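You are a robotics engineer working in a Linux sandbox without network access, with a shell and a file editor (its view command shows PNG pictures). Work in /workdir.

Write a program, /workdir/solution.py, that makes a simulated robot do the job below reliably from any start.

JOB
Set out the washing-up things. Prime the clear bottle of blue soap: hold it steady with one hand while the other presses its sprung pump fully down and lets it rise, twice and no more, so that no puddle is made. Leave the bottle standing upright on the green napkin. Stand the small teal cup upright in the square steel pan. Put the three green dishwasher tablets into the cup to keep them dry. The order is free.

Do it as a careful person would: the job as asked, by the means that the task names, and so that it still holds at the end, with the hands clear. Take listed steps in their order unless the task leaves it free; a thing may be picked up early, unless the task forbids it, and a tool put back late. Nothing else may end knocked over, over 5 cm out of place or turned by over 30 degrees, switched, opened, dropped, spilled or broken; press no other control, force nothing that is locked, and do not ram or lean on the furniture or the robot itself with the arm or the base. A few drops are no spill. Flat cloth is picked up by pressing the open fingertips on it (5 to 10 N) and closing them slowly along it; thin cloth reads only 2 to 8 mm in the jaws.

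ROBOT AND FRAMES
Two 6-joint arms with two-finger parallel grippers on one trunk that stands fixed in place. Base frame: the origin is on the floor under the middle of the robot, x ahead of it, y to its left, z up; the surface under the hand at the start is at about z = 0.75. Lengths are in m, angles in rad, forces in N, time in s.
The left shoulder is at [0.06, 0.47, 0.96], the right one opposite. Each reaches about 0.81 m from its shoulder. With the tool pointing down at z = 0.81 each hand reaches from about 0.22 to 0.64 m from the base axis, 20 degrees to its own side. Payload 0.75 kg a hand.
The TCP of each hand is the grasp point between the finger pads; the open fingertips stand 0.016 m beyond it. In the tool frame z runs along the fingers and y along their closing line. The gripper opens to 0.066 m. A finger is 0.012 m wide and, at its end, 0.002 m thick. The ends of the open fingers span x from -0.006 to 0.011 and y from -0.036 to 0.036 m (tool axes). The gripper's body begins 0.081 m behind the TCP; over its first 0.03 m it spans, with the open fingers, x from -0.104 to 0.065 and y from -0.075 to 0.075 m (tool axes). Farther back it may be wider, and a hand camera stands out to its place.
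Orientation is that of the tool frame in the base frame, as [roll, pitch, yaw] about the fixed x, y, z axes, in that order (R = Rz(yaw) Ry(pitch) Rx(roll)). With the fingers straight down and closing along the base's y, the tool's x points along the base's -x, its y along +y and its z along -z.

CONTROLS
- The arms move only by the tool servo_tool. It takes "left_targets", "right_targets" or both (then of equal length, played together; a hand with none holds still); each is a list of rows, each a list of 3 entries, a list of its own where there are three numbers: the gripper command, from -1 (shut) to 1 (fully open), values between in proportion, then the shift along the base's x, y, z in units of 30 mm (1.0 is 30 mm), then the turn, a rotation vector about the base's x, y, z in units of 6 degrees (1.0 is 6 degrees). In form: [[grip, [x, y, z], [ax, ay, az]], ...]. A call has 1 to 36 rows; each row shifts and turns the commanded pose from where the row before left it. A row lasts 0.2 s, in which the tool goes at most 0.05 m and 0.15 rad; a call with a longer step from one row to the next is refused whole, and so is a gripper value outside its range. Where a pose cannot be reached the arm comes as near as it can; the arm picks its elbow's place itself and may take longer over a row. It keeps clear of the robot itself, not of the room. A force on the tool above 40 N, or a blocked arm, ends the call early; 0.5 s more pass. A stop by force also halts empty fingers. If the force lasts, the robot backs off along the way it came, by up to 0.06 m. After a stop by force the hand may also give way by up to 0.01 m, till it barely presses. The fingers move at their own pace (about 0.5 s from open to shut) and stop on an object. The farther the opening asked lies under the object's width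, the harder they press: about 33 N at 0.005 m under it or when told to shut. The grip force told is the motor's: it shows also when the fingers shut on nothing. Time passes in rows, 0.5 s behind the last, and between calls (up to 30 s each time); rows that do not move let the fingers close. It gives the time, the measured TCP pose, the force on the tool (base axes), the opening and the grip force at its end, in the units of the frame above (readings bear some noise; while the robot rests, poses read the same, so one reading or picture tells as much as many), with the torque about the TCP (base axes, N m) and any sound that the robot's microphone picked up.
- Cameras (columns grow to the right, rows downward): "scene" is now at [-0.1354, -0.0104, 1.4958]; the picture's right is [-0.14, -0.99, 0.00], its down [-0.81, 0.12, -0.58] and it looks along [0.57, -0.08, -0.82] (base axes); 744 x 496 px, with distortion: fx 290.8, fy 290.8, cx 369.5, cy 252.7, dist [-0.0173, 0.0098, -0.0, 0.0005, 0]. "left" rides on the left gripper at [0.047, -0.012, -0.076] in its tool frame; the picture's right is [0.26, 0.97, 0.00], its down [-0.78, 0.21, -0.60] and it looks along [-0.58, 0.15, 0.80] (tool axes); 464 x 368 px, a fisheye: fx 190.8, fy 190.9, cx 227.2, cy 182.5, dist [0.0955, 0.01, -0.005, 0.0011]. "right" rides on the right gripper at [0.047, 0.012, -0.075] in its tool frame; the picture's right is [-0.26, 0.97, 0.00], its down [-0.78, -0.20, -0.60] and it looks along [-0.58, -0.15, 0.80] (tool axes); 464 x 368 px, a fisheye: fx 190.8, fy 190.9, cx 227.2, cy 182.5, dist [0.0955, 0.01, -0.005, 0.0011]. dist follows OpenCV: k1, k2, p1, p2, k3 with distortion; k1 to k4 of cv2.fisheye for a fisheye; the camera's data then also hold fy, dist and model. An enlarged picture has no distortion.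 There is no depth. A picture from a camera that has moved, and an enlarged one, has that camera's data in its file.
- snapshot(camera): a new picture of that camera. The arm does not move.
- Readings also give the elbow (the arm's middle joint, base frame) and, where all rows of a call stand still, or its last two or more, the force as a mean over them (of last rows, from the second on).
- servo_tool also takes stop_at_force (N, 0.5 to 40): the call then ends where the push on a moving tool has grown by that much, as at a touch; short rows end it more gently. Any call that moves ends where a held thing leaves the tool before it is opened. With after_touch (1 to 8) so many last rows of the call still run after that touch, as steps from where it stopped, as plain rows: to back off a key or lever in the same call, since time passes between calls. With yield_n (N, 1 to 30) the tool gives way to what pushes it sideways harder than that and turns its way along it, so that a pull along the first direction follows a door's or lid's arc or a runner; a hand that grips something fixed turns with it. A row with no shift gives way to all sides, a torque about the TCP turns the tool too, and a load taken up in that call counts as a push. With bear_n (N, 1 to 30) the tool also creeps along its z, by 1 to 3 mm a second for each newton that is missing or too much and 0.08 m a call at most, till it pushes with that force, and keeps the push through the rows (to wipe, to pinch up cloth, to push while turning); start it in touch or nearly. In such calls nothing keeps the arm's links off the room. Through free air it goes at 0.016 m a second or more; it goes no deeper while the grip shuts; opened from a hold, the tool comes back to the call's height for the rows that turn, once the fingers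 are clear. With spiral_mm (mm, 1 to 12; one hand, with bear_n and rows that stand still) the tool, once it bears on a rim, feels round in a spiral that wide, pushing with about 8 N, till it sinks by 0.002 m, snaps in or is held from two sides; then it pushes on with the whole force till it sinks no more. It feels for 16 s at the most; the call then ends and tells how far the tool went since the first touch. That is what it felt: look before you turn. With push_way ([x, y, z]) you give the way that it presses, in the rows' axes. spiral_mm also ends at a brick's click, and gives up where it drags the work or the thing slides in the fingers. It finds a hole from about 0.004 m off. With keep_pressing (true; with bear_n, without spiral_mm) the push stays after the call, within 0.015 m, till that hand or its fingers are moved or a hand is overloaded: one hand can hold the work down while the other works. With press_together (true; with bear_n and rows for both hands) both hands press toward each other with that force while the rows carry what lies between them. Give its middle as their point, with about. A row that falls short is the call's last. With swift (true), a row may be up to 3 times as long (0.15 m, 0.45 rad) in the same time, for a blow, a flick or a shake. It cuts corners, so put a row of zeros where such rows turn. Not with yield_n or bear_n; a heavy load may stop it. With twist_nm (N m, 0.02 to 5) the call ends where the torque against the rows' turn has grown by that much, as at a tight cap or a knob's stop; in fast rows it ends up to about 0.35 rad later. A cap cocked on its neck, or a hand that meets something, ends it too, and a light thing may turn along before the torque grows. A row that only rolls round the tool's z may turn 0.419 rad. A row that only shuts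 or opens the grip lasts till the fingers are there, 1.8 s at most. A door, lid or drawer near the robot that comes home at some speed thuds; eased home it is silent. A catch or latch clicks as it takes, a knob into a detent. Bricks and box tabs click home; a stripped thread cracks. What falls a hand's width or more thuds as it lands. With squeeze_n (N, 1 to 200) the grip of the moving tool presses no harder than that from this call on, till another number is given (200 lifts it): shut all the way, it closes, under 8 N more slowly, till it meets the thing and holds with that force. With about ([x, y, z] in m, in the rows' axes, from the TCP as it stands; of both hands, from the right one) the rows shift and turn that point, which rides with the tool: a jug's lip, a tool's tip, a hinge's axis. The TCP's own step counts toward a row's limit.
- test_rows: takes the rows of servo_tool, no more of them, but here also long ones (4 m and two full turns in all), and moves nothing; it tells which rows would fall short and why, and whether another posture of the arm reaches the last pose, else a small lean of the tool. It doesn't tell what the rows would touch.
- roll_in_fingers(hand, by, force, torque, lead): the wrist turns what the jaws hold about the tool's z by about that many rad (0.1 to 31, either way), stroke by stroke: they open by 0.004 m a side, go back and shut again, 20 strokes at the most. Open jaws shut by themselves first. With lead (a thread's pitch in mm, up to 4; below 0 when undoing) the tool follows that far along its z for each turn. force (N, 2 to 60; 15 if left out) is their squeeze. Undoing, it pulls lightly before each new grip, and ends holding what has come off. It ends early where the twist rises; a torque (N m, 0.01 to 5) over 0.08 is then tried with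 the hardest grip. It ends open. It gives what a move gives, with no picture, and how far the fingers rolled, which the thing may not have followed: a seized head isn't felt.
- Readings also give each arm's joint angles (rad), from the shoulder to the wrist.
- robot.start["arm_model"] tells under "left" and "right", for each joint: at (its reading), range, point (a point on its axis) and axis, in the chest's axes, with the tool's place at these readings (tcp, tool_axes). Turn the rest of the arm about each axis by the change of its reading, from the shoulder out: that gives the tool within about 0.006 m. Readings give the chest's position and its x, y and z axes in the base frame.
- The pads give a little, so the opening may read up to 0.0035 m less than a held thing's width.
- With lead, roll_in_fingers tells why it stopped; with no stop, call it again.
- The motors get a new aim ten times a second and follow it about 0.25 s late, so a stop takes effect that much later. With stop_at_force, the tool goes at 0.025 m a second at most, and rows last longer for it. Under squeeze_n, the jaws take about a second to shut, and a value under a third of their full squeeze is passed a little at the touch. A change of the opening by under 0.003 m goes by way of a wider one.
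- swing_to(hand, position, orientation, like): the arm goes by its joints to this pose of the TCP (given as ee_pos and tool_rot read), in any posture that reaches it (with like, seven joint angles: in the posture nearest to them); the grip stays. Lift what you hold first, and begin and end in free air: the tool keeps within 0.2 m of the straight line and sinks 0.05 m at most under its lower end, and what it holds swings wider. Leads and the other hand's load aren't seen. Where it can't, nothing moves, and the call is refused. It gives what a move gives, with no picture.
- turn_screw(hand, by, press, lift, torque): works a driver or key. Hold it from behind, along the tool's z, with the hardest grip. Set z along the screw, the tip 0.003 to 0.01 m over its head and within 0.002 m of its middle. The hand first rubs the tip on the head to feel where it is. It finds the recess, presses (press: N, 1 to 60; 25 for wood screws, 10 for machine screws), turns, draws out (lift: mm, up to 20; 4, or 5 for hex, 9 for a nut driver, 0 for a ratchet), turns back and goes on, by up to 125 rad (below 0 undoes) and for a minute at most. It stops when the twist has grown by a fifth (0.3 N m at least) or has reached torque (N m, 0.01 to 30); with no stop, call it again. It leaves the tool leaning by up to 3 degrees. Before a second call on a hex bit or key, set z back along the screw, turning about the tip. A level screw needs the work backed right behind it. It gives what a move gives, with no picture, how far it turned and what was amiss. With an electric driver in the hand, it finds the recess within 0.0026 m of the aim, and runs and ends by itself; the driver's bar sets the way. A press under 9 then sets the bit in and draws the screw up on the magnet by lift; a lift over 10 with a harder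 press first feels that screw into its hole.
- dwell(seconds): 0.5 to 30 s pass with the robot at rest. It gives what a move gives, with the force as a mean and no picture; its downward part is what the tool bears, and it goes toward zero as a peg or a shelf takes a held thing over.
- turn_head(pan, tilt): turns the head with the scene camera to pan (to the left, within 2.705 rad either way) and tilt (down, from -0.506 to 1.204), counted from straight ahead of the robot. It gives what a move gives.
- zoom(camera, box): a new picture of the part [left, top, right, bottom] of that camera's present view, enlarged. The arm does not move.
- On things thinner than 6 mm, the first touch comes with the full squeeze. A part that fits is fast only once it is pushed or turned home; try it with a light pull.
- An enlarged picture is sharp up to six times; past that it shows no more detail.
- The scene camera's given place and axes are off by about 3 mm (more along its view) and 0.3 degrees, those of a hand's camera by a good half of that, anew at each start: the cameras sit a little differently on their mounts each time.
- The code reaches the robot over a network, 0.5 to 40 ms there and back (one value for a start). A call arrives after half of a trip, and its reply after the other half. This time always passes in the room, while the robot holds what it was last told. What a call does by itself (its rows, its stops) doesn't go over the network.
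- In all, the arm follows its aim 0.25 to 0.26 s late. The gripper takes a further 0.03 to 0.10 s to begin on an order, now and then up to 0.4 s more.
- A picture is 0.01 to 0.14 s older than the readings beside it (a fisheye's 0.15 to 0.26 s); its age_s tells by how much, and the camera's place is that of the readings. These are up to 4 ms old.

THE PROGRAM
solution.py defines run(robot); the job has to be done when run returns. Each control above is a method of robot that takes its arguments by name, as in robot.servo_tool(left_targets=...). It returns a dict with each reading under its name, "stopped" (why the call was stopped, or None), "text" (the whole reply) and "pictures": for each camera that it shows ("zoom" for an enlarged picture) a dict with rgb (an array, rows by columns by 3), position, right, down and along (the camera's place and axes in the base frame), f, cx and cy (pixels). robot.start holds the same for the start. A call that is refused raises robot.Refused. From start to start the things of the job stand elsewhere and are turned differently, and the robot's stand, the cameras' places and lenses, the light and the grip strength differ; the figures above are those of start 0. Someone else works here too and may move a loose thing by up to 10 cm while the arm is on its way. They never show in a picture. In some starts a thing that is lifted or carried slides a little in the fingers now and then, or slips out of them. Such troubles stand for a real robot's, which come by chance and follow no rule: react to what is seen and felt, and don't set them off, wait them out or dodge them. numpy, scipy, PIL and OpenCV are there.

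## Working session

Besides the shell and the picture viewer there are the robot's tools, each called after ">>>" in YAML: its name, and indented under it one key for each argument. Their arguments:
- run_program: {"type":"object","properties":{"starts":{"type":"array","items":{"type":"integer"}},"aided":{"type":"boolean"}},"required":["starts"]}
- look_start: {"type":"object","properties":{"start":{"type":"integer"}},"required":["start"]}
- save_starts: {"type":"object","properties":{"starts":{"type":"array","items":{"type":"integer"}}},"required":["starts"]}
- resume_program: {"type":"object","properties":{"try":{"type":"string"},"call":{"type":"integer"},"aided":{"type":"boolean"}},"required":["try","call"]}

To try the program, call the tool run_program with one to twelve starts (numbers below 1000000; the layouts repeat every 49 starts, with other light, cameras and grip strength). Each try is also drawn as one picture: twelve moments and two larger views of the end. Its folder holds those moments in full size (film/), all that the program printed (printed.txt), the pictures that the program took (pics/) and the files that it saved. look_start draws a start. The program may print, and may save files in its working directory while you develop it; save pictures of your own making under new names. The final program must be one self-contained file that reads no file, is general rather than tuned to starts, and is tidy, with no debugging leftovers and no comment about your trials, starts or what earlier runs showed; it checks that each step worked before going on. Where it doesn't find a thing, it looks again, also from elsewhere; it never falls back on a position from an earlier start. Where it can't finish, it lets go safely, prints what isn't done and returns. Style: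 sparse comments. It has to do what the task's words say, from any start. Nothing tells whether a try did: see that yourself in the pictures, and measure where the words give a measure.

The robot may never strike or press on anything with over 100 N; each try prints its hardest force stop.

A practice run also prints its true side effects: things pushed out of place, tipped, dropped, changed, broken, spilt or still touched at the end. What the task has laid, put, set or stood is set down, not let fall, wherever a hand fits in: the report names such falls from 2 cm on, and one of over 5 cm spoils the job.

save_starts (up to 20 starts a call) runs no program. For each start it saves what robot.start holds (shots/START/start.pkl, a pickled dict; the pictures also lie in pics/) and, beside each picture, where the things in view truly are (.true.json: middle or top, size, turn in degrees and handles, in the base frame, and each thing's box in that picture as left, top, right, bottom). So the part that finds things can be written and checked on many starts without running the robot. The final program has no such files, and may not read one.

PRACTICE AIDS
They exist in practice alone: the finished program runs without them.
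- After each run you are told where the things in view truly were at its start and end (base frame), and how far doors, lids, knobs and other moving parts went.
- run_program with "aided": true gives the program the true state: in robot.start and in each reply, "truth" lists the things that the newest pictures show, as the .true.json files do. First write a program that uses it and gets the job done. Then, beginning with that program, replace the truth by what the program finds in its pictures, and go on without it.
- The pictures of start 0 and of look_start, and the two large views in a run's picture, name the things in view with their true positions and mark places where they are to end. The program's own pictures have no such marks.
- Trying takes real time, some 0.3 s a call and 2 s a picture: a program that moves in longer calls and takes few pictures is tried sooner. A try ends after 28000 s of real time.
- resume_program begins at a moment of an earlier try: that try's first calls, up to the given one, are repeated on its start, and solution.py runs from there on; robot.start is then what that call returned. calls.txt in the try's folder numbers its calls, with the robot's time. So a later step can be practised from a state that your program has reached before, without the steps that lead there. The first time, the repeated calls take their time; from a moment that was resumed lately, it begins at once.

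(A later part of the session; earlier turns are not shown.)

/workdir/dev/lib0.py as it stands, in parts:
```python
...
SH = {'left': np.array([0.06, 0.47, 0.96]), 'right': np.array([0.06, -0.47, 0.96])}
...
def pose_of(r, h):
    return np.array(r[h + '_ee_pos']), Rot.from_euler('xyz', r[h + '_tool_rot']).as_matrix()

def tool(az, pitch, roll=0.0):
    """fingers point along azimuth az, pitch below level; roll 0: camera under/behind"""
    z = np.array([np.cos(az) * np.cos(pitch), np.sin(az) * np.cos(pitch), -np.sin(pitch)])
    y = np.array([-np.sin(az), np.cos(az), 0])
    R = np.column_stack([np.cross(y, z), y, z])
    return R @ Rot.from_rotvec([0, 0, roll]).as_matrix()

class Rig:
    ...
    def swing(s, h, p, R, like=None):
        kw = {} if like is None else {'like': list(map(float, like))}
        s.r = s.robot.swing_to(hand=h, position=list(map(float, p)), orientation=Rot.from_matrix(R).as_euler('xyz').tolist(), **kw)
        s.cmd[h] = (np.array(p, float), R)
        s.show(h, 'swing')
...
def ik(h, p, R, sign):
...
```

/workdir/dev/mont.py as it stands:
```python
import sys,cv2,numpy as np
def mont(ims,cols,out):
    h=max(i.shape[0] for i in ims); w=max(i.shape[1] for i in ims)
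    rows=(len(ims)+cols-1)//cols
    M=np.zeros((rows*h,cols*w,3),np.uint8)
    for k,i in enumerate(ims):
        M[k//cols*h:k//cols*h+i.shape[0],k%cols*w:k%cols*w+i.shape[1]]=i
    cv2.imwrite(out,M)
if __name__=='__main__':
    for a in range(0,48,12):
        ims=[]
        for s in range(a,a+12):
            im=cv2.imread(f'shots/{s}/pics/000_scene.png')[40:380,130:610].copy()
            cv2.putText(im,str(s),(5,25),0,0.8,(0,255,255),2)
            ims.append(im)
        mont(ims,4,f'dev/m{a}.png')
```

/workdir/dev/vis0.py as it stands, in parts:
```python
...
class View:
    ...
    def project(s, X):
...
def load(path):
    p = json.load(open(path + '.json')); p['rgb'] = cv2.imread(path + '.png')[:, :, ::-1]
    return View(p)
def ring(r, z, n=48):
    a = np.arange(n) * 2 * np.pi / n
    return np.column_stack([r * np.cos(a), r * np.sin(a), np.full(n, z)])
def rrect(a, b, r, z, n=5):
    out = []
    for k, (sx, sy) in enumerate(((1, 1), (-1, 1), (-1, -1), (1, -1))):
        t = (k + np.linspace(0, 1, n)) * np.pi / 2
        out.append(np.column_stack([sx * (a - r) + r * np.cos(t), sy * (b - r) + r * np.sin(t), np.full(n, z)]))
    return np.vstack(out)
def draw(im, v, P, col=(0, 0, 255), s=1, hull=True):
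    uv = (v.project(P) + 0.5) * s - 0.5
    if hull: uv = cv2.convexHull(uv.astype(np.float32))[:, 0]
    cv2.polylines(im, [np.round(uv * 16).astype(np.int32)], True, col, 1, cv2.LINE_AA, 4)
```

View /workdir/dev/v.png

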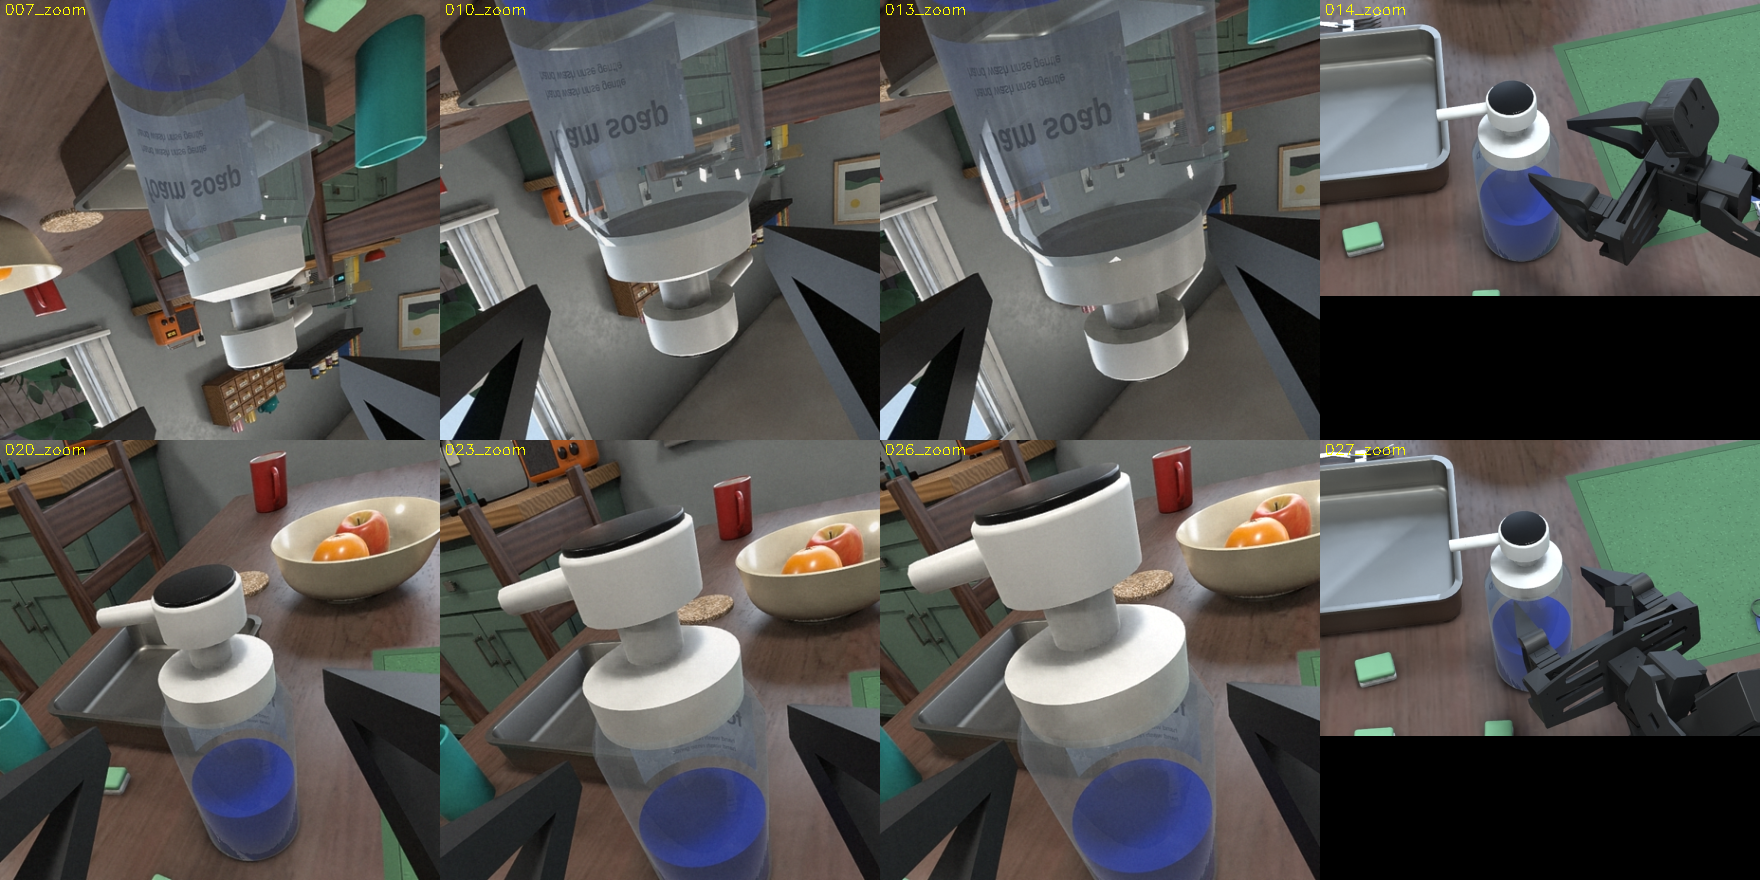

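```bash
cd /workdir; cat >> dev/vis0.py <<'E'

def feature(v, name):
    r, g, b = np.moveaxis(v.rgb.astype(np.float32), 2, 0)
    s = r + g + b + 30
    F = {'white': lambda: np.log(np.minimum(np.minimum(r, g), b) + 20) * 0.5,
         'black': lambda: -np.log(np.maximum(np.maximum(r, g), b) + 20) * 0.5,
         'blue': lambda: 2 * (b - np.maximum(r, g)) / s,
         'teal': lambda: (g + b - 2 * r) / s,
         'green': lambda: 2 * (2 * g - r - b) / s}[name]()
    return cv2.GaussianBlur(F, (0, 0), 0.8)

def contour(uv, gap):
    a = cv2.convexHull(uv.astype(np.float32), returnPoints=False).ravel()
    b = np.roll(a, -1)
    e = uv[b] - uv[a]; L = np.hypot(*e.T) + 1e-9
    end = np.cumsum(L)
    s = np.arange(gap / 2, end[-1], gap)
    k = np.searchsorted(end, s)
    t = (1 - (end[k] - s) / L[k])[:, None]
    n = e[k][:, ::-1] * [1, -1] / L[k, None]
    p = uv[a[k]] + t * e[k]
    n *= np.sign(np.sum((p - uv[a].mean(0)) * n))
    return a[k], b[k], t, p, n

def sample(F, p):
    return map_coordinates(F, [p[..., 1], p[..., 0]], order=1, mode='nearest')

def edges(F, p, n, reach, least=0.04):
    off = np.arange(-reach - 1.5, reach + 1.6, 0.5)
    line = p[:, None] + off[:, None] * n[:, None]
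    side = (n[:, ::-1] * [1.5, -1.5])[:, None]
    prof = (sample(F, line) + sample(F, line + side) + sample(F, line - side)) / 3
    step = prof[:, :-4] - prof[:, 4:]
    off = off[2:-2]
    peak = (step[:, 1:-1] >= step[:, :-2]) & (step[:, 1:-1] > step[:, 2:])
    score = np.where(peak, step[:, 1:-1], 0) * np.exp(-0.5 * (off[1:-1] / reach) ** 2)
    k = score.argmax(1) + 1
    i = np.arange(len(p))
    l, m, r = step[i, k - 1], step[i, k], step[i, k + 1]
    d = off[k] + 0.25 * (l - r) / np.minimum(l - 2 * m + r, -1e-9)
    return d, (score.max(1) > 0) & (m > least)

def inside(uv, p, margin):
    h = cv2.convexHull(uv.astype(np.float32))
    return np.array([cv2.pointPolygonTest(h, (float(a), float(b)), True) > -margin for a, b in p], bool)

def fit(views, shape, x0, sigma, reaches=(12, 6, 3, 2), gap=5):
    """shape(x, k) -> list of (points, feature, [indices of hiding parts]) for view k"""
    x = np.array(x0, float); x0 = x.copy(); sigma = np.array(sigma, float)
    Fs = {}
    for reach in reaches:
        obs = []; total = 0
        for k, v in enumerate(views):
            parts = shape(x, k)
            uvs = [v.project(P) for P, _, _ in parts]
            for j, (P, name, hid) in enumerate(parts):
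                if name is None: continue
                if (k, name) not in Fs: Fs[k, name] = feature(v, name)
                a, b, t, p, n = contour(uvs[j], gap)
                ok = (p > 3).all(1) & (p < np.array(v.rgb.shape[1::-1]) - 4).all(1)
                for h in hid: ok &= ~inside(uvs[h], p, 3)
                total += ok.sum()
                d, good = edges(Fs[k, name], p, n, reach)
                ok &= good
                obs.append((k, j, a[ok], b[ok], t[ok], n[ok], (p + d[:, None] * n)[ok]))
        def res(y):
            out = []; cache = {}
            for k, j, a, b, t, n, q in obs:
                if k not in cache: cache[k] = shape(y, k)
                P = cache[k][j][0]
                if len(a): out.append(np.sum((views[k].project(P[a] + t * (P[b] - P[a])) - q) * n, 1))
            return np.concatenate(out)
        for _ in range(4):
            r = res(x)
            J = np.column_stack([(res(x + 0.01 * s * e) - r) / 0.01 for s, e in zip(sigma, np.eye(len(x)))])
            w = 1 / (1 + (r / max(0.7, reach / 4)) ** 2) / 9
            H = J.T @ (J * w[:, None]) + np.eye(len(x))
            x = x - sigma * np.linalg.solve(H, J.T @ (w * r) + (x - x0) / sigma)
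    r = res(x)
    return x, (np.abs(r) < 1.5).sum() / total, np.sqrt(np.diag(np.linalg.inv(H))) * sigma, obs

def placed(P, x):
    return P @ Rot.from_rotvec([x[3], x[4], 0]).as_matrix().T + x[:3]
def cyl(r, z0, z1): return np.vstack([ring(r, z0), ring(r, z1)])

def coarse(v, parts, reach, depths=(0.85, 0.92, 1, 1.08, 1.17)):
    c = np.vstack([P for P, _, _ in parts[:1]]).mean(0)
    sh = np.arange(-reach, reach + 1, 2)
    best = (-1,)
    G = {}
    for s in depths:
        d = (c - v.pos) * (s - 1)
        uvs = [v.project(P + d) for P, _, _ in parts]
        tot = 0; N = 0
        for j, (P, name, hid) in enumerate(parts):
            if name is None: continue
            if name not in G:
                F = cv2.GaussianBlur(feature(v, name), (0, 0), 2)
                G[name] = [np.pad(a, 1000) for a in np.gradient(F)]
            _, _, _, p, n = contour(uvs[j], 8)
            ok = np.abs(p - 300).max(1) < 900
            for h in hid: ok &= ~inside(uvs[h], p, 3)
            for (x, y), (nx, ny) in zip(np.round(p[ok]).astype(int) + 1000, n[ok]):
                w = np.s_[y - reach:y + reach + 1:2, x - reach:x + reach + 1:2]
                gy, gx = G[name][0][w], G[name][1][w]
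                tot = tot + np.clip(-(gx * nx + gy * ny) - 0.5 * np.abs(gx * ny - gy * nx), 0, 0.025); N += 1
        i = np.unravel_index(tot.argmax(), tot.shape)
        if tot[i] / N > best[0]:
            z = (c + d - v.pos) @ v.R[:, 2]
            best = (tot[i] / N, d + v.R[:, :2] @ (sh[list(i[::-1])] / v.f * z))
    return best[1], best[0] / 0.025
E
cat > dev/geo2.py <<'E'
import sys; sys.path.insert(0,'dev')
from vis0 import *
from mont import mont
np.set_printoptions(precision=2,suppress=True,linewidth=200)
names=['007_start0/pics/020','007_start0/pics/023','007_start0/pics/026','006_start0/pics/033','006_start0/pics/042','006_start0/pics/005','007_start0/pics/013']
V=[load('runs/'+n+'_zoom') for n in names]
# heights relative to z=0.894
D0=np.array([0.031,-0.009,0.008,0.0215,0.028,0.047,0.019,0.050,0.036,-0.078,-0.140,0.011])
def parts(x,D):
    rc,c0,c1,rh,h0,h1,rb,zb,rl,l1,l0,rs=D
    return [(placed(cyl(rc,c0,c1),x),'white',[1,4]),(placed(cyl(rh,h0,h1),x),'white',[0,2,4]),(placed(cyl(rb,h1+0.0005,zb),x),'black',[]),(placed(cyl(rl,l0,l1),x),'blue',[0,1]),(placed(cyl(rs,c1,h0),x),None,[]),(placed(ring(rc,c1),x),'white',[1,4])]
X=[]
B=np.array([0.389,-0.027,0.894,0,0])
for v in V:
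    d,s=coarse(v,parts(B,D0),70); x=B.copy(); x[:3]+=d
    x,q,sd,_=fit([v],lambda x,k:parts(x,D0),x,[.01,.01,.01,.07,.07],(16,10,6,3,2))
    print(s,(x-B)[:3]*1000,np.degrees(x[3:]),q); X.append(x)
n=len(V)
sig=np.r_[np.full(12,0.003),np.tile([.01,.01,.01,.07,.07],n)]
x0=np.r_[D0,np.concatenate(X)]
sig[7]=1e-5
k=12+5*5; x0[k+2:k+5]=[0.894,0,0]; sig[k+2:k+5]=[0.002,0.003,0.003]
x,q,sd,obs=fit(V,lambda x,k:parts(x[12+5*k:17+5*k],x[:12]),x0,sig,(10,6,4,3,2))
print('rc,c0,c1,rh,h0,h1,rb,zb,rl,l1,l0,rs',x[:12]*1000,sd[:12]*1000,q)
ims=[]
for k,v in enumerate(V):
    xx=x[12+5*k:17+5*k]; print(names[k],(xx-B)[:3]*1000,np.degrees(xx[3:]))
    im=v.rgb[:,:,::-1].copy()
    for P,_,_ in parts(xx,x[:12]): draw(im,v,P)
    ims.append(im[:464,-604:-140] if im.shape[1]>464 else im)
mont(ims,4,'dev/v.png')
E
time python3 dev/geo2.py
```

```text
0.9235188992691526 [ 1.29  2.03 -0.16] [0.86 0.24] 0.9032258064516129
0.7124721735268488 [1.07 1.63 1.23] [1.01 0.06] 0.7275541795665634
0.5682589197436856 [0.05 1.35 5.58] [1.17 0.13] 0.6774193548387096
0.8333769185773284 [-0.46  3.74  5.14] [0.35 0.57] 0.8775510204081632
0.4625996360823098 [3.92 3.71 0.15] [-0.2   0.68] 0.7878787878787878
0.908011207906775 [-0.8  -2.27  1.49] [0.22 0.86] 0.8592057761732852
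0.16862320570099287 [-3.15  4.65  4.73] [0.54 2.15] 0.3983402489626556
rc,c0,c1,rh,h0,h1,rb,zb,rl,l1,l0,rs [  30.96   -8.04    8.86   20.95   30.7    48.19   18.64   50.     36.73  -80.51 -140.68   11.  ] [0.15 0.36 0.29 0.13 0.3  0.26 0.19 0.01 0.21 0.7  1.06 3.  ] 0.8566433566433567
007_start0/pics/020 [ 0.85  1.78 -0.34] [ 1.48 -0.76]
007_start0/pics/023 [1.48 1.86 0.35] [ 1.59 -0.81]
007_start0/pics/026 [0.41 1.55 4.71] [ 1.76 -0.73]
006_start0/pics/033 [-0.23  4.01  4.53] [ 1.4 -0.3]
006_start0/pics/042 [ 4.31  4.12 -0.55] [ 0.88 -0.22]
006_start0/pics/005 [-0.3  -2.3   0.31] [0.09 0.02]
007_start0/pics/013 [-2.7   5.13  5.02] [1.68 0.47]
real	0m6.085s
user	0m7.537s
sys	0m0.378s
```

View /workdir/dev/v.png

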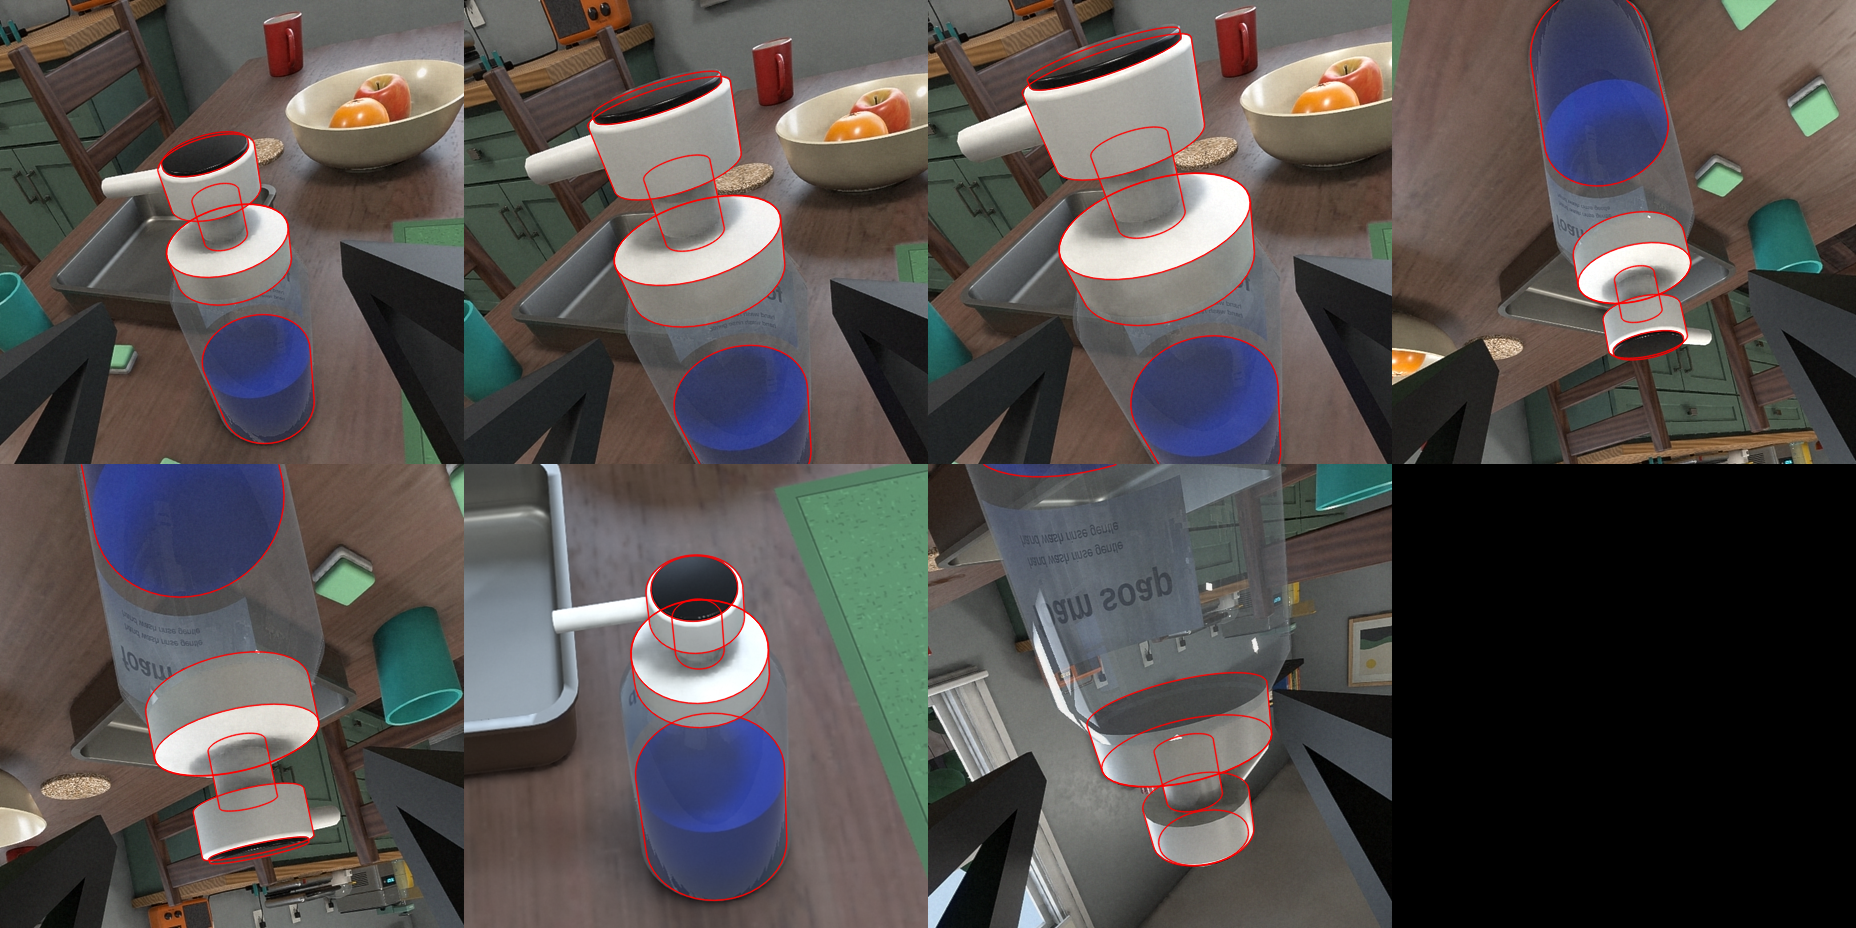

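```bash
cd /workdir; cat > dev/geo3.py <<'E'
import sys; sys.path.insert(0,'dev')
from vis0 import *
from mont import mont
np.set_printoptions(precision=2,suppress=True,linewidth=200)
names=['006_start0/pics/004','006_start0/pics/014','006_start0/pics/033','006_start0/pics/042','004_start0/pics/004']
V=[load('runs/'+n+'_zoom') for n in names]
D0=np.array([0.032,0.031,0.028,0.0275,-0.002,0.0])
def parts(x,D):
    a,b,a0,b0,zl,_=D
    P=np.vstack([ring(1,0)*[a-0.001,b-0.001,1],ring(1,zl)*[a,b,1],ring(1,-0.072)*[a0,b0,1],ring(1,-0.075)*[a0-0.002,b0-0.002,1]])
    return [(placed(P,x),'teal',[])]
B=np.array([0.4,0.25,0.825,0,0]); X=[]
for v in V:
    d,s=coarse(v,parts(B,D0),70); x=B.copy(); x[:3]+=d
    x,q,sd,_=fit([v],lambda x,k:parts(x,D0),x,[.01,.01,.01,.07,.07],(16,10,6,3,2))
    print(s,(x-B)[:3]*1000,np.degrees(x[3:]),q,sd[:3]*1000,np.degrees(sd[3:])); X.append(x)
n=len(V); m=6
sig=np.r_[np.full(m,0.002),np.tile([.01,.01,.01,.07,.07],n)]
x0=np.r_[D0,np.concatenate(X)]
for k in (m,m+20): x0[k+2:k+5]=[0.825,0,0]; sig[k+2:k+5]=[0.002,0.003,0.003]
x,q,sd,obs=fit(V,lambda x,k:parts(x[m+5*k:m+5+5*k],x[:m]),x0,sig,(10,6,4,3,2))
print(x[:m]*1000,sd[:m]*1000,q)
ims=[]
for k,v in enumerate(V):
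    xx=x[m+5*k:m+5+5*k]; print(names[k],(xx-B)[:3]*1000,np.degrees(xx[3:]))
    if k in(1,4):
        im=cv2.resize(v.rgb[:,:,::-1],None,fx=2,fy=2,interpolation=cv2.INTER_CUBIC).copy()
        for P,_,_ in parts(xx,x[:m]): draw(im,v,P,s=2)
        draw(im,v,placed(ring(0.028,0),xx),s=2,col=(0,255,255)); draw(im,v,placed(ring(0.024,-0.068),xx),s=2,col=(0,255,255))
        ims.append(im[250:900,150:750] if k==1 else im[150:800,450:1050])
# tablets
T=[([0.396,0.129,0.766],-81),([0.312,0.131,0.766],-93)]
def tp(x,D):
    a,b,r,z1,z2=D
    P=np.vstack([rrect(a-0.0015,b-0.0015,r-0.001,0),rrect(a,b,r,z1),rrect(a,b,r,z2)])
    return [(placed(P@Rot.from_euler('z',x[5]).as_matrix().T,x),'green',[])]
D0=np.array([0.0175,0.0125,0.003,-0.002,-0.007])
V=[load('runs/006_start0/pics/%s_zoom'%n) for n in ('004','004','024','042','036')]
X=[];Bs=[]
for v,t in zip(V,(0,1,1,0,0)):
    B=np.r_[T[t][0],0,0,np.radians(T[t][1])]; Bs.append(B)
    d,s=coarse(v,tp(B,D0),50,(0.9,1,1.1)); x=B.copy(); x[:3]+=d
    x,q,sd,_=fit([v],lambda x,k:tp(x,D0),x,[.01,.01,.005,.03,.03,.2],(10,6,3,2),3)
    print(s,(x-B)[:3]*1000,np.degrees((x-B)[3:]),q,sd[:3]*1000); X.append(x)
m=5;n=len(V)
sig=np.r_[np.full(m,0.002),np.tile([.01,.01,.01,.03,.03,.1],n)]
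x0=np.r_[D0,np.concatenate(X)]
for k in (m,m+6): x0[k+2:k+5]=[0.766,0,0]; sig[k+2:k+5]=[0.002,0.003,0.003]
x,q,sd,obs=fit(V,lambda x,k:tp(x[m+6*k:m+6+6*k],x[:m]),x0,sig,(6,4,3,2),3)
print(x[:m]*1000,sd[:m]*1000,q)
for k,v in enumerate(V):
    xx=x[m+6*k:m+6+6*k]; print((xx-Bs[k])[:3]*1000,np.degrees((xx-Bs[k])[3:]))
    if k==2:
        im=cv2.resize(v.rgb[:,:,::-1],None,fx=2,fy=2,interpolation=cv2.INTER_CUBIC).copy()
        draw(im,v,tp(xx,x[:m])[0][0],s=2); ims.append(im[250:900,150:750])
mont(ims,3,'dev/v.png')
E
time python3 dev/geo3.py
```

```text
0.9995443567527906 [-3.08 -3.87  8.72] [-2.12  3.41] 0.8849557522123894 [4.05 2.12 4.14] [0.99 1.67]
0.9743310802469581 [-1.74 -3.39 -0.06] [-1.55 -1.14] 0.68 [0.42 0.22 0.57] [0.52 0.5 ]
0.8217810630745579 [ 23.22  75.87 -29.85] [ 0.28 -0.33] 0.5 [2.77 7.95 4.91] [3.82 2.29]
1.0000000000000004 [14.12 18.92 -3.64] [-0.78 -0.21] 0.676923076923077 [1.85 6.18 3.37] [3.4  1.53]
0.9504605149649507 [-4.46 -4.61 10.03] [-1.76  2.91] 0.868421052631579 [3.5  1.88 3.57] [0.86 1.36]
[31.61 31.86 27.73 27.86 -2.52  0.  ] [0.34 0.23 0.45 0.26 0.76 2.  ] 0.8299595141700404
006_start0/pics/004 [-0.59 -3.24 -0.07] [0.03 0.  ]
006_start0/pics/014 [-0.78 -3.9  -0.98] [-1.41 -0.25]
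006_start0/pics/033 [ 22.68  75.8  -29.39] [ 0.36 -0.56]
006_start0/pics/042 [12.65 13.89 -0.63] [-1.08 -0.1 ]
004_start0/pics/004 [-0.43 -3.07 -0.22] [0.05 0.01]
1.0000000000000004 [-0.27 -2.25  2.89] [-0.04 -0.55 -0.17] 0.8552631578947368 [3.19 1.   4.41]
1.0000000000000004 [-0.17 -2.63  3.45] [ 0.02 -0.4  -0.34] 0.9876543209876543 [2.58 0.87 4.24]
1.0000000000000002 [-3.04 -3.73 -4.2 ] [-0.16 -0.12  1.97] 1.0 [0.29 0.29 0.87]
1.0000000000000002 [14.62 20.19 -7.27] [ 0.27 -0.14  2.37] 0.5294117647058824 [2.3  5.14 3.85]
1.0000000000000002 [ 4.34 -2.13  9.96] [ 0.32 -0.01 -1.1 ] 1.0 [2.07 4.63 3.23]
[18.03 12.89  2.99 -2.6  -6.81] [0.24 0.25 0.7  1.03 0.8 ] 1.0
[ 1.72 -1.94  0.17] [-0.    0.   -0.06]
[ 2.12 -1.95 -0.11] [-0.    0.   -0.28]
[-2.18 -4.64 -6.81] [-0.28 -0.32  1.97]
[11.73 14.15 -2.15] [ 1.   -0.22  0.94]
[5.37 0.14 8.34] [ 0.23  0.08 -1.43]
real	0m5.390s
user	0m3.355s
sys	0m0.181s
```

View /workdir/dev/v.png

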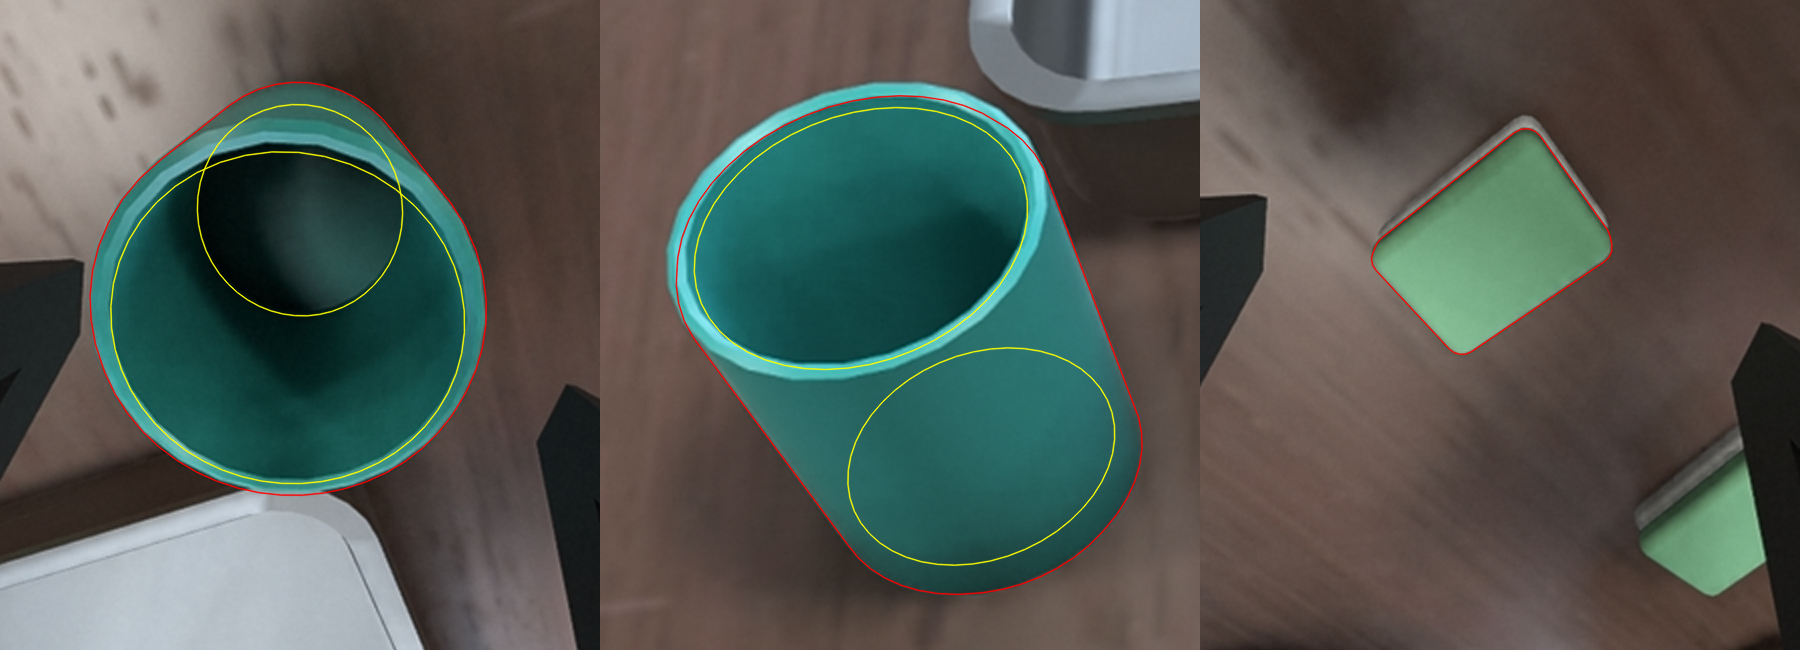

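```bash
cd /workdir; cat > dev/e4.py <<'E'
def run(robot):
    g = Rig(robot)
    rng = np.random.default_rng(0)
    log = []
    def go(h, p, R=None, **kw):
        g.go(h, p, R, **kw)
        log.append((h, g.cmd[h], {k: v for k, v in g.r.items() if k not in ('pictures', 'truth', 'text')}))
    g.show = lambda *a: None
    go('right', [0.26, -0.37, 1.13])
    for X in ([0.30, 0.2, 0.93], [0.42, 0.25, 0.90], [0.52, 0.18, 0.90]):
        X = np.array(X)
        az = np.arctan2(*(X - SH['left'])[1::-1])
        R = tool(az, np.pi / 2)
        go('left', X + [0, 0, 0.05], R)
        for i in range(16):
            s = (0.02, 0.006)[i % 2]
            go('left', X + rng.uniform(-1, 1, 3) * s, Rot.from_rotvec(rng.uniform(-1, 1, 3) * s * 4).as_matrix() @ R)
        go('left', X + [0, 0, 0.05], R)
    go('left', [0.28, 0.42, 1.10])
    X = np.array([0.42, -0.2, 0.96]); R = tool(0.2, 0.25, np.pi)
    g.swing('right', X + [0, 0, 0.05], R, like=ik('right', X + [0, 0, 0.05], R, -1))
    for i in range(24):
        s = (0.02, 0.006)[i % 2]
        go('right', X + rng.uniform(-1, 1, 3) * s, Rot.from_rotvec(rng.uniform(-1, 1, 3) * s * 4).as_matrix() @ R)
    pickle.dump(log, open('log.pkl', 'wb'))
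E
cat dev/lib0.py dev/e4.py > solution.py
```

```text
(no output)
```

>>> run_program:
  starts: [0,5]

```text
start 0: the program ran to its end; ended at 73 s after 81 calls; force stops 0; side effects: none; picture: runs/008_start0/film.png
truly, at the start (base frame, m): hand soap bottle middle [0.389, -0.027, 0.828], turned 178.0 degrees; hand soap pump middle [0.389, -0.023, 0.928], slid to -0.0 (shut 0.0, open 0.013); green napkin middle [0.52, -0.26, 0.75], its own corners [[0.647, -0.091, 0.75], [0.35, -0.133, 0.75], [0.392, -0.43, 0.75], [0.689, -0.388, 0.75]], 100% lying open; brush cup middle [0.4, 0.25, 0.788], turned 180.0 degrees; cakepan top [0.55, 0.14, 0.754], turned 180.0 degrees; dishwasher tablet middle [0.396, 0.129, 0.758], turned -81.0 degrees; dishwasher tablet middle [0.312, 0.131, 0.758], turned -93.0 degrees; dishwasher tablet middle [0.299, 0.016, 0.758], turned -5.0 degrees; cake pan middle [0.55, 0.14, 0.772], turned 180.0 degrees; bunch of keys middle [0.4, -0.28, 0.754], turned -150.0 degrees
truly, at the end (base frame, m): hand soap bottle middle [0.389, -0.027, 0.828], turned 178.0 degrees; hand soap pump middle [0.389, -0.023, 0.928], slid to -0.0 (shut 0.0, open 0.013); green napkin middle [0.52, -0.26, 0.75], its own corners [[0.647, -0.091, 0.75], [0.35, -0.133, 0.75], [0.392, -0.43, 0.75], [0.689, -0.388, 0.75]], 100% lying open; brush cup middle [0.4, 0.25, 0.788], turned 180.0 degrees; cakepan top [0.55, 0.14, 0.754], turned 180.0 degrees; dishwasher tablet middle [0.396, 0.129, 0.758], turned -81.0 degrees; dishwasher tablet middle [0.312, 0.131, 0.758], turned -93.0 degrees; dishwasher tablet middle [0.299, 0.016, 0.758], turned -5.0 degrees; bunch of keys middle [0.4, -0.28, 0.754], turned -150.0 degrees; cake pan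 middle [0.55, 0.14, 0.772], turned 180.0 degrees; cork coaster middle [0.8, -0.22, 0.753], turned 180.0 degrees; orange middle [0.784, -0.029, 0.793], turned -180.0 degrees
truly, parts that move: hand soap pump slides from 0 (shut) to 13 (open) mm: -0 at the start, -0 to -0 on the way, -0 at the end

start 5: the program ran to its end; ended at 72 s after 81 calls; force stops 0; side effects: none; picture: runs/008_start5/film.png
truly, at the start (base frame, m): hand soap bottle middle [0.399, 0.015, 0.828], turned -96.0 degrees; hand soap pump middle [0.395, 0.015, 0.928], slid to -0.0 (shut 0.0, open 0.013); green napkin middle [0.52, -0.21, 0.75], its own corners [[0.647, -0.041, 0.75], [0.35, -0.083, 0.75], [0.392, -0.379, 0.75], [0.689, -0.338, 0.75]], 100% lying open; brush cup middle [0.4, 0.3, 0.788], turned 180.0 degrees; cakepan top [0.55, 0.19, 0.754], turned -180.0 degrees; dishwasher tablet middle [0.279, 0.187, 0.758], turned 17.0 degrees; dishwasher tablet middle [0.29, 0.023, 0.758], turned 107.0 degrees; dishwasher tablet middle [0.413, 0.09, 0.758], turned -170.0 degrees; cake pan middle [0.55, 0.19, 0.772], turned -180.0 degrees
truly, at the end (base frame, m): hand soap bottle middle [0.399, 0.015, 0.828], turned -96.0 degrees; hand soap pump middle [0.395, 0.015, 0.928], slid to -0.0 (shut 0.0, open 0.013); green napkin middle [0.52, -0.21, 0.75], its own corners [[0.647, -0.041, 0.75], [0.35, -0.083, 0.75], [0.392, -0.379, 0.75], [0.689, -0.338, 0.75]], 100% lying open; brush cup middle [0.4, 0.3, 0.788], turned 180.0 degrees; cakepan top [0.55, 0.19, 0.754], turned -180.0 degrees; dishwasher tablet middle [0.279, 0.187, 0.758], turned 17.0 degrees; dishwasher tablet middle [0.29, 0.023, 0.758], turned 107.0 degrees; dishwasher tablet middle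 [0.413, 0.09, 0.758], turned -170.0 degrees; bunch of keys middle [0.4, -0.23, 0.754], turned -150.0 degrees; cork coaster middle [0.8, -0.17, 0.753], turned -180.0 degrees; cake pan middle [0.55, 0.19, 0.772], turned -180.0 degrees
truly, parts that move: hand soap pump slides from 0 (shut) to 13 (open) mm: -0 at the start, -0 to -0 on the way, -0 at the end
```

```bash
cd /workdir; cat > dev/an1.py <<'E'
import sys; sys.path.insert(0,'dev')
from lib0 import *
import matplotlib
E
cat > dev/an1.py <<'E'
import sys; sys.path.insert(0,'dev')
from lib0 import *
np.set_printoptions(precision=1,suppress=True,linewidth=200)
for run in ('008_start0','008_start5'):
    L=pickle.load(open(f'runs/{run}/log.pkl','rb'))
    prev={}
    rows=[]
    for i,(h,cmd,r) in enumerate(L):
        q=np.array(r[h+'_joint angles']); qc=ik(h,*cmd,np.sign(q[5]))
        qm=ik(h,*pose_of(r,h),np.sign(q[5]))
        sel=[0,1,3,4,5,6]
        if h in prev:
            rows.append((i,(qm-prev[h])[sel]*1000,(qc-qm)[sel]*1000))
        prev[h]=qm
    for a,b in ((1,19),(19,37),(37,55),(57,81)):
        R=[x for x in rows if a<=x[0]<b]
        d=np.array([x[1] for x in R]); e=np.array([x[2] for x in R])
        print(run,a,' | '.join('+%5.1f(%3.1f) -%5.1f(%3.1f)'%(e[d[:,j]>4,j].mean(),e[d[:,j]>4,j].std(),-e[d[:,j]<-4,j].mean(),e[d[:,j]<-4,j].std()) for j in range(6)))
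    if run=='008_start0':
        for x in rows[18:34]: print(x[1],x[2])
E
python3 dev/an1.py
```

```text
008_start0 1 + 15.6(2.2) - -6.5(1.1) | + 22.2(1.9) - 12.9(3.1) | + -2.7(4.2) - 20.1(4.7) | + -9.9(3.7) - 21.8(2.7) | +  2.0(2.7) - 10.1(4.4) | + 25.1(3.2) --11.9(4.4)
008_start0 19 + 11.8(1.7) - -6.8(2.4) | + 19.9(2.6) - 17.2(1.3) | + -2.7(2.9) - 24.4(3.7) | +-12.1(3.4) - 21.6(1.8) | +  6.6(3.2) -  4.9(3.1) | + 20.5(5.0) --12.1(3.6)
008_start0 37 +  9.2(1.6) - -4.7(1.0) | + 14.2(7.6) - 24.8(15.2) | + -6.4(6.2) - 33.8(11.4) | +-10.4(2.0) - 19.8(1.0) | + 13.8(5.9) -  1.7(3.8) | + 13.4(3.6) - -3.0(3.2)
008_start0 57 +  3.8(1.3) -  5.0(2.3) | +  0.9(1.8) - 38.3(2.5) | +  4.0(3.1) - 17.4(2.0) | +  8.0(4.4) -  9.1(5.4) | +  5.2(4.4) -  7.6(2.8) | +  4.3(4.5) -  9.3(6.0)
[ -1.4   3.9 114.5 -46.3 -96.7 -21.4] [  7.7   3.9   1.7 -20.   -6.7  14.3]
[-16.6  64.4 -28.8  41.6 -51.2  19.2] [ 10.   16.2 -19.2 -14.9  -7.5  26.1]
[ -24.3  -38.8   69.8   99.4  -16.  -157.8] [ 10.3 -18.4  -1.9 -18.2  -5.2  19.3]
[ 20.   33.  -86.3 -63.3  33.7 107.9] [ 11.1  20.4 -29.1 -19.    8.2  18.3]
[ 41.7 -18.   12.2 -57.   -0.8  46. ] [ 13.1 -17.1  -5.5 -22.2  -2.5  19.6]
[-23.4  35.9 -12.4  32.1 -18.    1.1] [  5.1  21.7 -23.7 -10.7  -3.   13.3]
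[-31.3  44.6 -48.5  28.1  37.1 -22.6] [  3.5  17.  -23.3 -10.3   7.2   9.4]
[ 21.7   0.5   7.6 -23.3  -3.7   0.7] [ 13.1 -19.9  -7.1 -22.5   2.8  17. ]
[  3.9 -23.   99.6 -65.  -74.1  92. ] [ 10.4 -19.6   0.3 -20.   -7.   25.2]
[ 18.6 -15.3  -7.1  31.7   5.1 -28.1] [ 12.8 -15.4 -26.   -7.7  10.1  10. ]
[ -24.    -0.8 -118.2   72.8   46.6  -80.5] [  5.3  12.9 -20.2 -10.8   2.2  10. ]
[ -2.4 -11.2  84.8 -42.2 -15.9  37.8] [ 10.4 -17.3  -1.9 -22.5  -6.3  24.5]
[ 29.2  37.1 -57.1 -90.8  21.1   8.9] [ 12.7  24.  -30.3 -24.7  11.   16.9]
[-21.6   3.8  -0.7  66.   31.4   0.3] [  6.  -15.6  -5.2  -8.9   2.7  17.5]
[  8.7  44.1 -45.1   8.6   3.5 -43.5] [ 11.9  18.4 -25.4 -15.4   0.8   9.6]
[ -5.8 -81.9 108.3  -1.7 -59.7  31.5] [  9.  -16.4  -4.1 -19.   -6.2  26.6]
008_start5 1 +  7.8(2.5) - -0.8(2.3) | + 17.4(3.0) - 19.8(4.3) | + -2.6(5.7) - 21.0(3.9) | + -6.8(3.1) - 14.9(1.9) | +  8.4(5.2) -  5.7(2.4) | + 16.9(2.9) - -4.8(2.9)
008_start5 19 +  6.9(2.0) - -1.9(3.2) | + 15.9(3.9) - 25.1(2.8) | + -3.7(2.3) - 22.5(4.7) | + -6.7(3.2) - 15.6(1.2) | +  9.6(3.5) -  0.7(3.2) | + 12.7(3.1) - -7.4(5.0)
008_start5 37 +  6.0(1.7) -  2.3(1.4) | + 16.9(6.4) - 36.1(4.5) | + -7.7(9.6) - 30.8(12.5) | + -6.1(1.9) - 13.0(1.9) | + 14.8(5.7) - -0.1(6.1) | +  8.9(3.9) -  2.4(3.5)
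008_start5 57 +  2.2(3.1) -  4.1(3.3) | +  0.9(4.6) - 37.6(2.5) | +  5.1(3.7) - 13.3(3.0) | +  3.7(5.4) -  8.4(6.4) | +  6.1(3.4) -  8.1(3.1) | +  4.2(4.8) -  6.2(5.1)
```

```bash
cd /workdir; cat > dev/geo4.py <<'E'
import sys; sys.path.insert(0,'dev')
from vis0 import *
from mont import mont
np.set_printoptions(precision=2,suppress=True,linewidth=200)
def toolview(pic,p,rot):
    R=Rot.from_euler('xyz',rot).as_matrix(); v=View(pic); v.pos=(v.pos-p)@R; v.R=R.T@v.R; return v
D0=np.array([-0.0035,0.0085,-0.018,0.023,0.0005,0.005,0.0025,0.020,0.016])
def wedge(D,w,k,d0,d1):
    xa,xb,xa1,xb1,i0,i1,o0,o1,zt=D
    P=[]
    for d in (d0,d1):
        t=d/0.05
        for x in (xa+(xa1-xa)*t,xb+(xb1-xb)*t):
            for y in (i0+(i1-i0)*t,o0+(o1-o0)*t): P.append([x,k*(w/2+y),zt-d])
    return np.array(P)
def parts(x,D,w=0.066):
    return [(wedge(D,w,1,0,0.045)+x,'black',[2]),(wedge(D,w,-1,0,0.045)+x,'black',[3]),(wedge(D,w,1,0.044,0.05)+x,None,[]),(wedge(D,w,-1,0.044,0.05)+x,None,[])]
V=[];X=[];H=[]
for s in range(14):
    st=pickle.load(open(f'shots/{s}/start.pkl','rb'))
    for h in('left','right'):
        v=toolview(st['pictures'][h],np.array(st[h+'_ee_pos']),st[h+'_tool_rot']); V.append(v); H.append(h)
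        if s<3: print(h,v.pos*1000,v.R[:,2])
for it in range(2):
    X=[]
    for v in V:
        x,q,sd,_=fit([v],lambda x,k:parts(x,D0),np.zeros(3),[.002]*3,(8,5,3,2),3); X.append(x)
    m=9;n=len(V)
    Xm=np.mean(X,0); print('mean',Xm*1000,'sd',np.std(X,0)*1000)
    D0=D0+np.array([Xm[0]]*4+[0]*4+[Xm[2]]); X=[x-Xm*[1,0,1] for x in X]
    sig=np.r_[np.full(m,0.003),np.full(3*n,0.001)]; sig[8]=0.0001
    x,q,sd,_=fit(V,lambda x,k:parts(x[m+3*k:m+3+3*k],x[:m]),np.r_[D0,np.concatenate(X)],sig,(4,2),4)
    D0=x[:m]; print(D0*1000,sd[:m]*1000,q)
X=x[m:].reshape(-1,3); print(X[::2].T*1000,X[1::2].T*1000,sep='\n')
ims=[]
for k in (0,1):
    im=cv2.resize(V[k].rgb[:,:,::-1],None,fx=3,fy=3,interpolation=cv2.INTER_CUBIC).copy()
    for P,_,_ in parts(X[k],D0)[:2]: draw(im,V[k],P,s=3)
    ims.append(im[330:800,200:1150])
mont(ims,2,'dev/v.png')
E
time python3 dev/geo4.py
```

```text
left [ 47.3  -12.08 -74.9 ] [-0.58  0.15  0.8 ]
right [ 46.44  11.72 -75.2 ] [-0.58 -0.15  0.8 ]
left [ 46.67 -13.13 -74.86] [-0.58  0.15  0.8 ]
right [ 48.13  12.13 -75.02] [-0.58 -0.15  0.8 ]
left [ 47.53 -12.84 -74.48] [-0.58  0.15  0.8 ]
right [ 46.8   13.7  -75.04] [-0.58 -0.15  0.8 ]
mean [-0.64 -0.14 -0.8 ] sd [1.44 0.92 0.47]
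[ -0.53   8.76 -18.51  19.25  -0.17   4.46   2.47  21.93  15.2 ] [0.43 0.31 1.07 0.53 0.15 0.54 0.76 1.69 0.1 ] 0.9393468118195957
mean [ 0.01 -0.16  0.  ] sd [1.64 0.97 1.1 ]
[ -0.45   8.81 -18.5   18.99  -0.19   4.45   2.4   22.78  15.2 ] [0.41 0.29 1.02 0.53 0.14 0.52 0.71 1.71 0.1 ] 0.9442109285441345
[[-0.33  0.33  1.97  1.21 -2.89  1.09  1.03 -0.57  1.2  -2.05 -2.02  1.8   0.21  0.96]
 [-1.35 -1.76 -1.88 -1.53  0.62 -0.95  0.27 -0.62 -1.43  0.36  0.14  0.87  0.07  0.13]
 [ 0.35  0.77 -2.54  0.68  2.23 -1.03  1.25  0.25 -0.09  0.07  1.21 -1.75  0.65  0.73]]
[[-1.37  1.27 -1.93 -0.72  2.48 -2.51  1.44 -0.86 -0.09 -2.92  3.04 -2.16  1.9   0.46]
 [-1.34 -0.17  0.28  0.11  1.53  2.13 -0.01 -0.39 -0.82 -0.43  0.8   1.1  -0.63  0.38]
 [ 1.74  0.45  0.09  0.66 -2.45  0.22 -1.08 -0.15  0.87  0.72 -0.86  0.94 -1.9  -2.13]]
real	0m6.792s
user	0m8.255s
sys	0m0.164s
```

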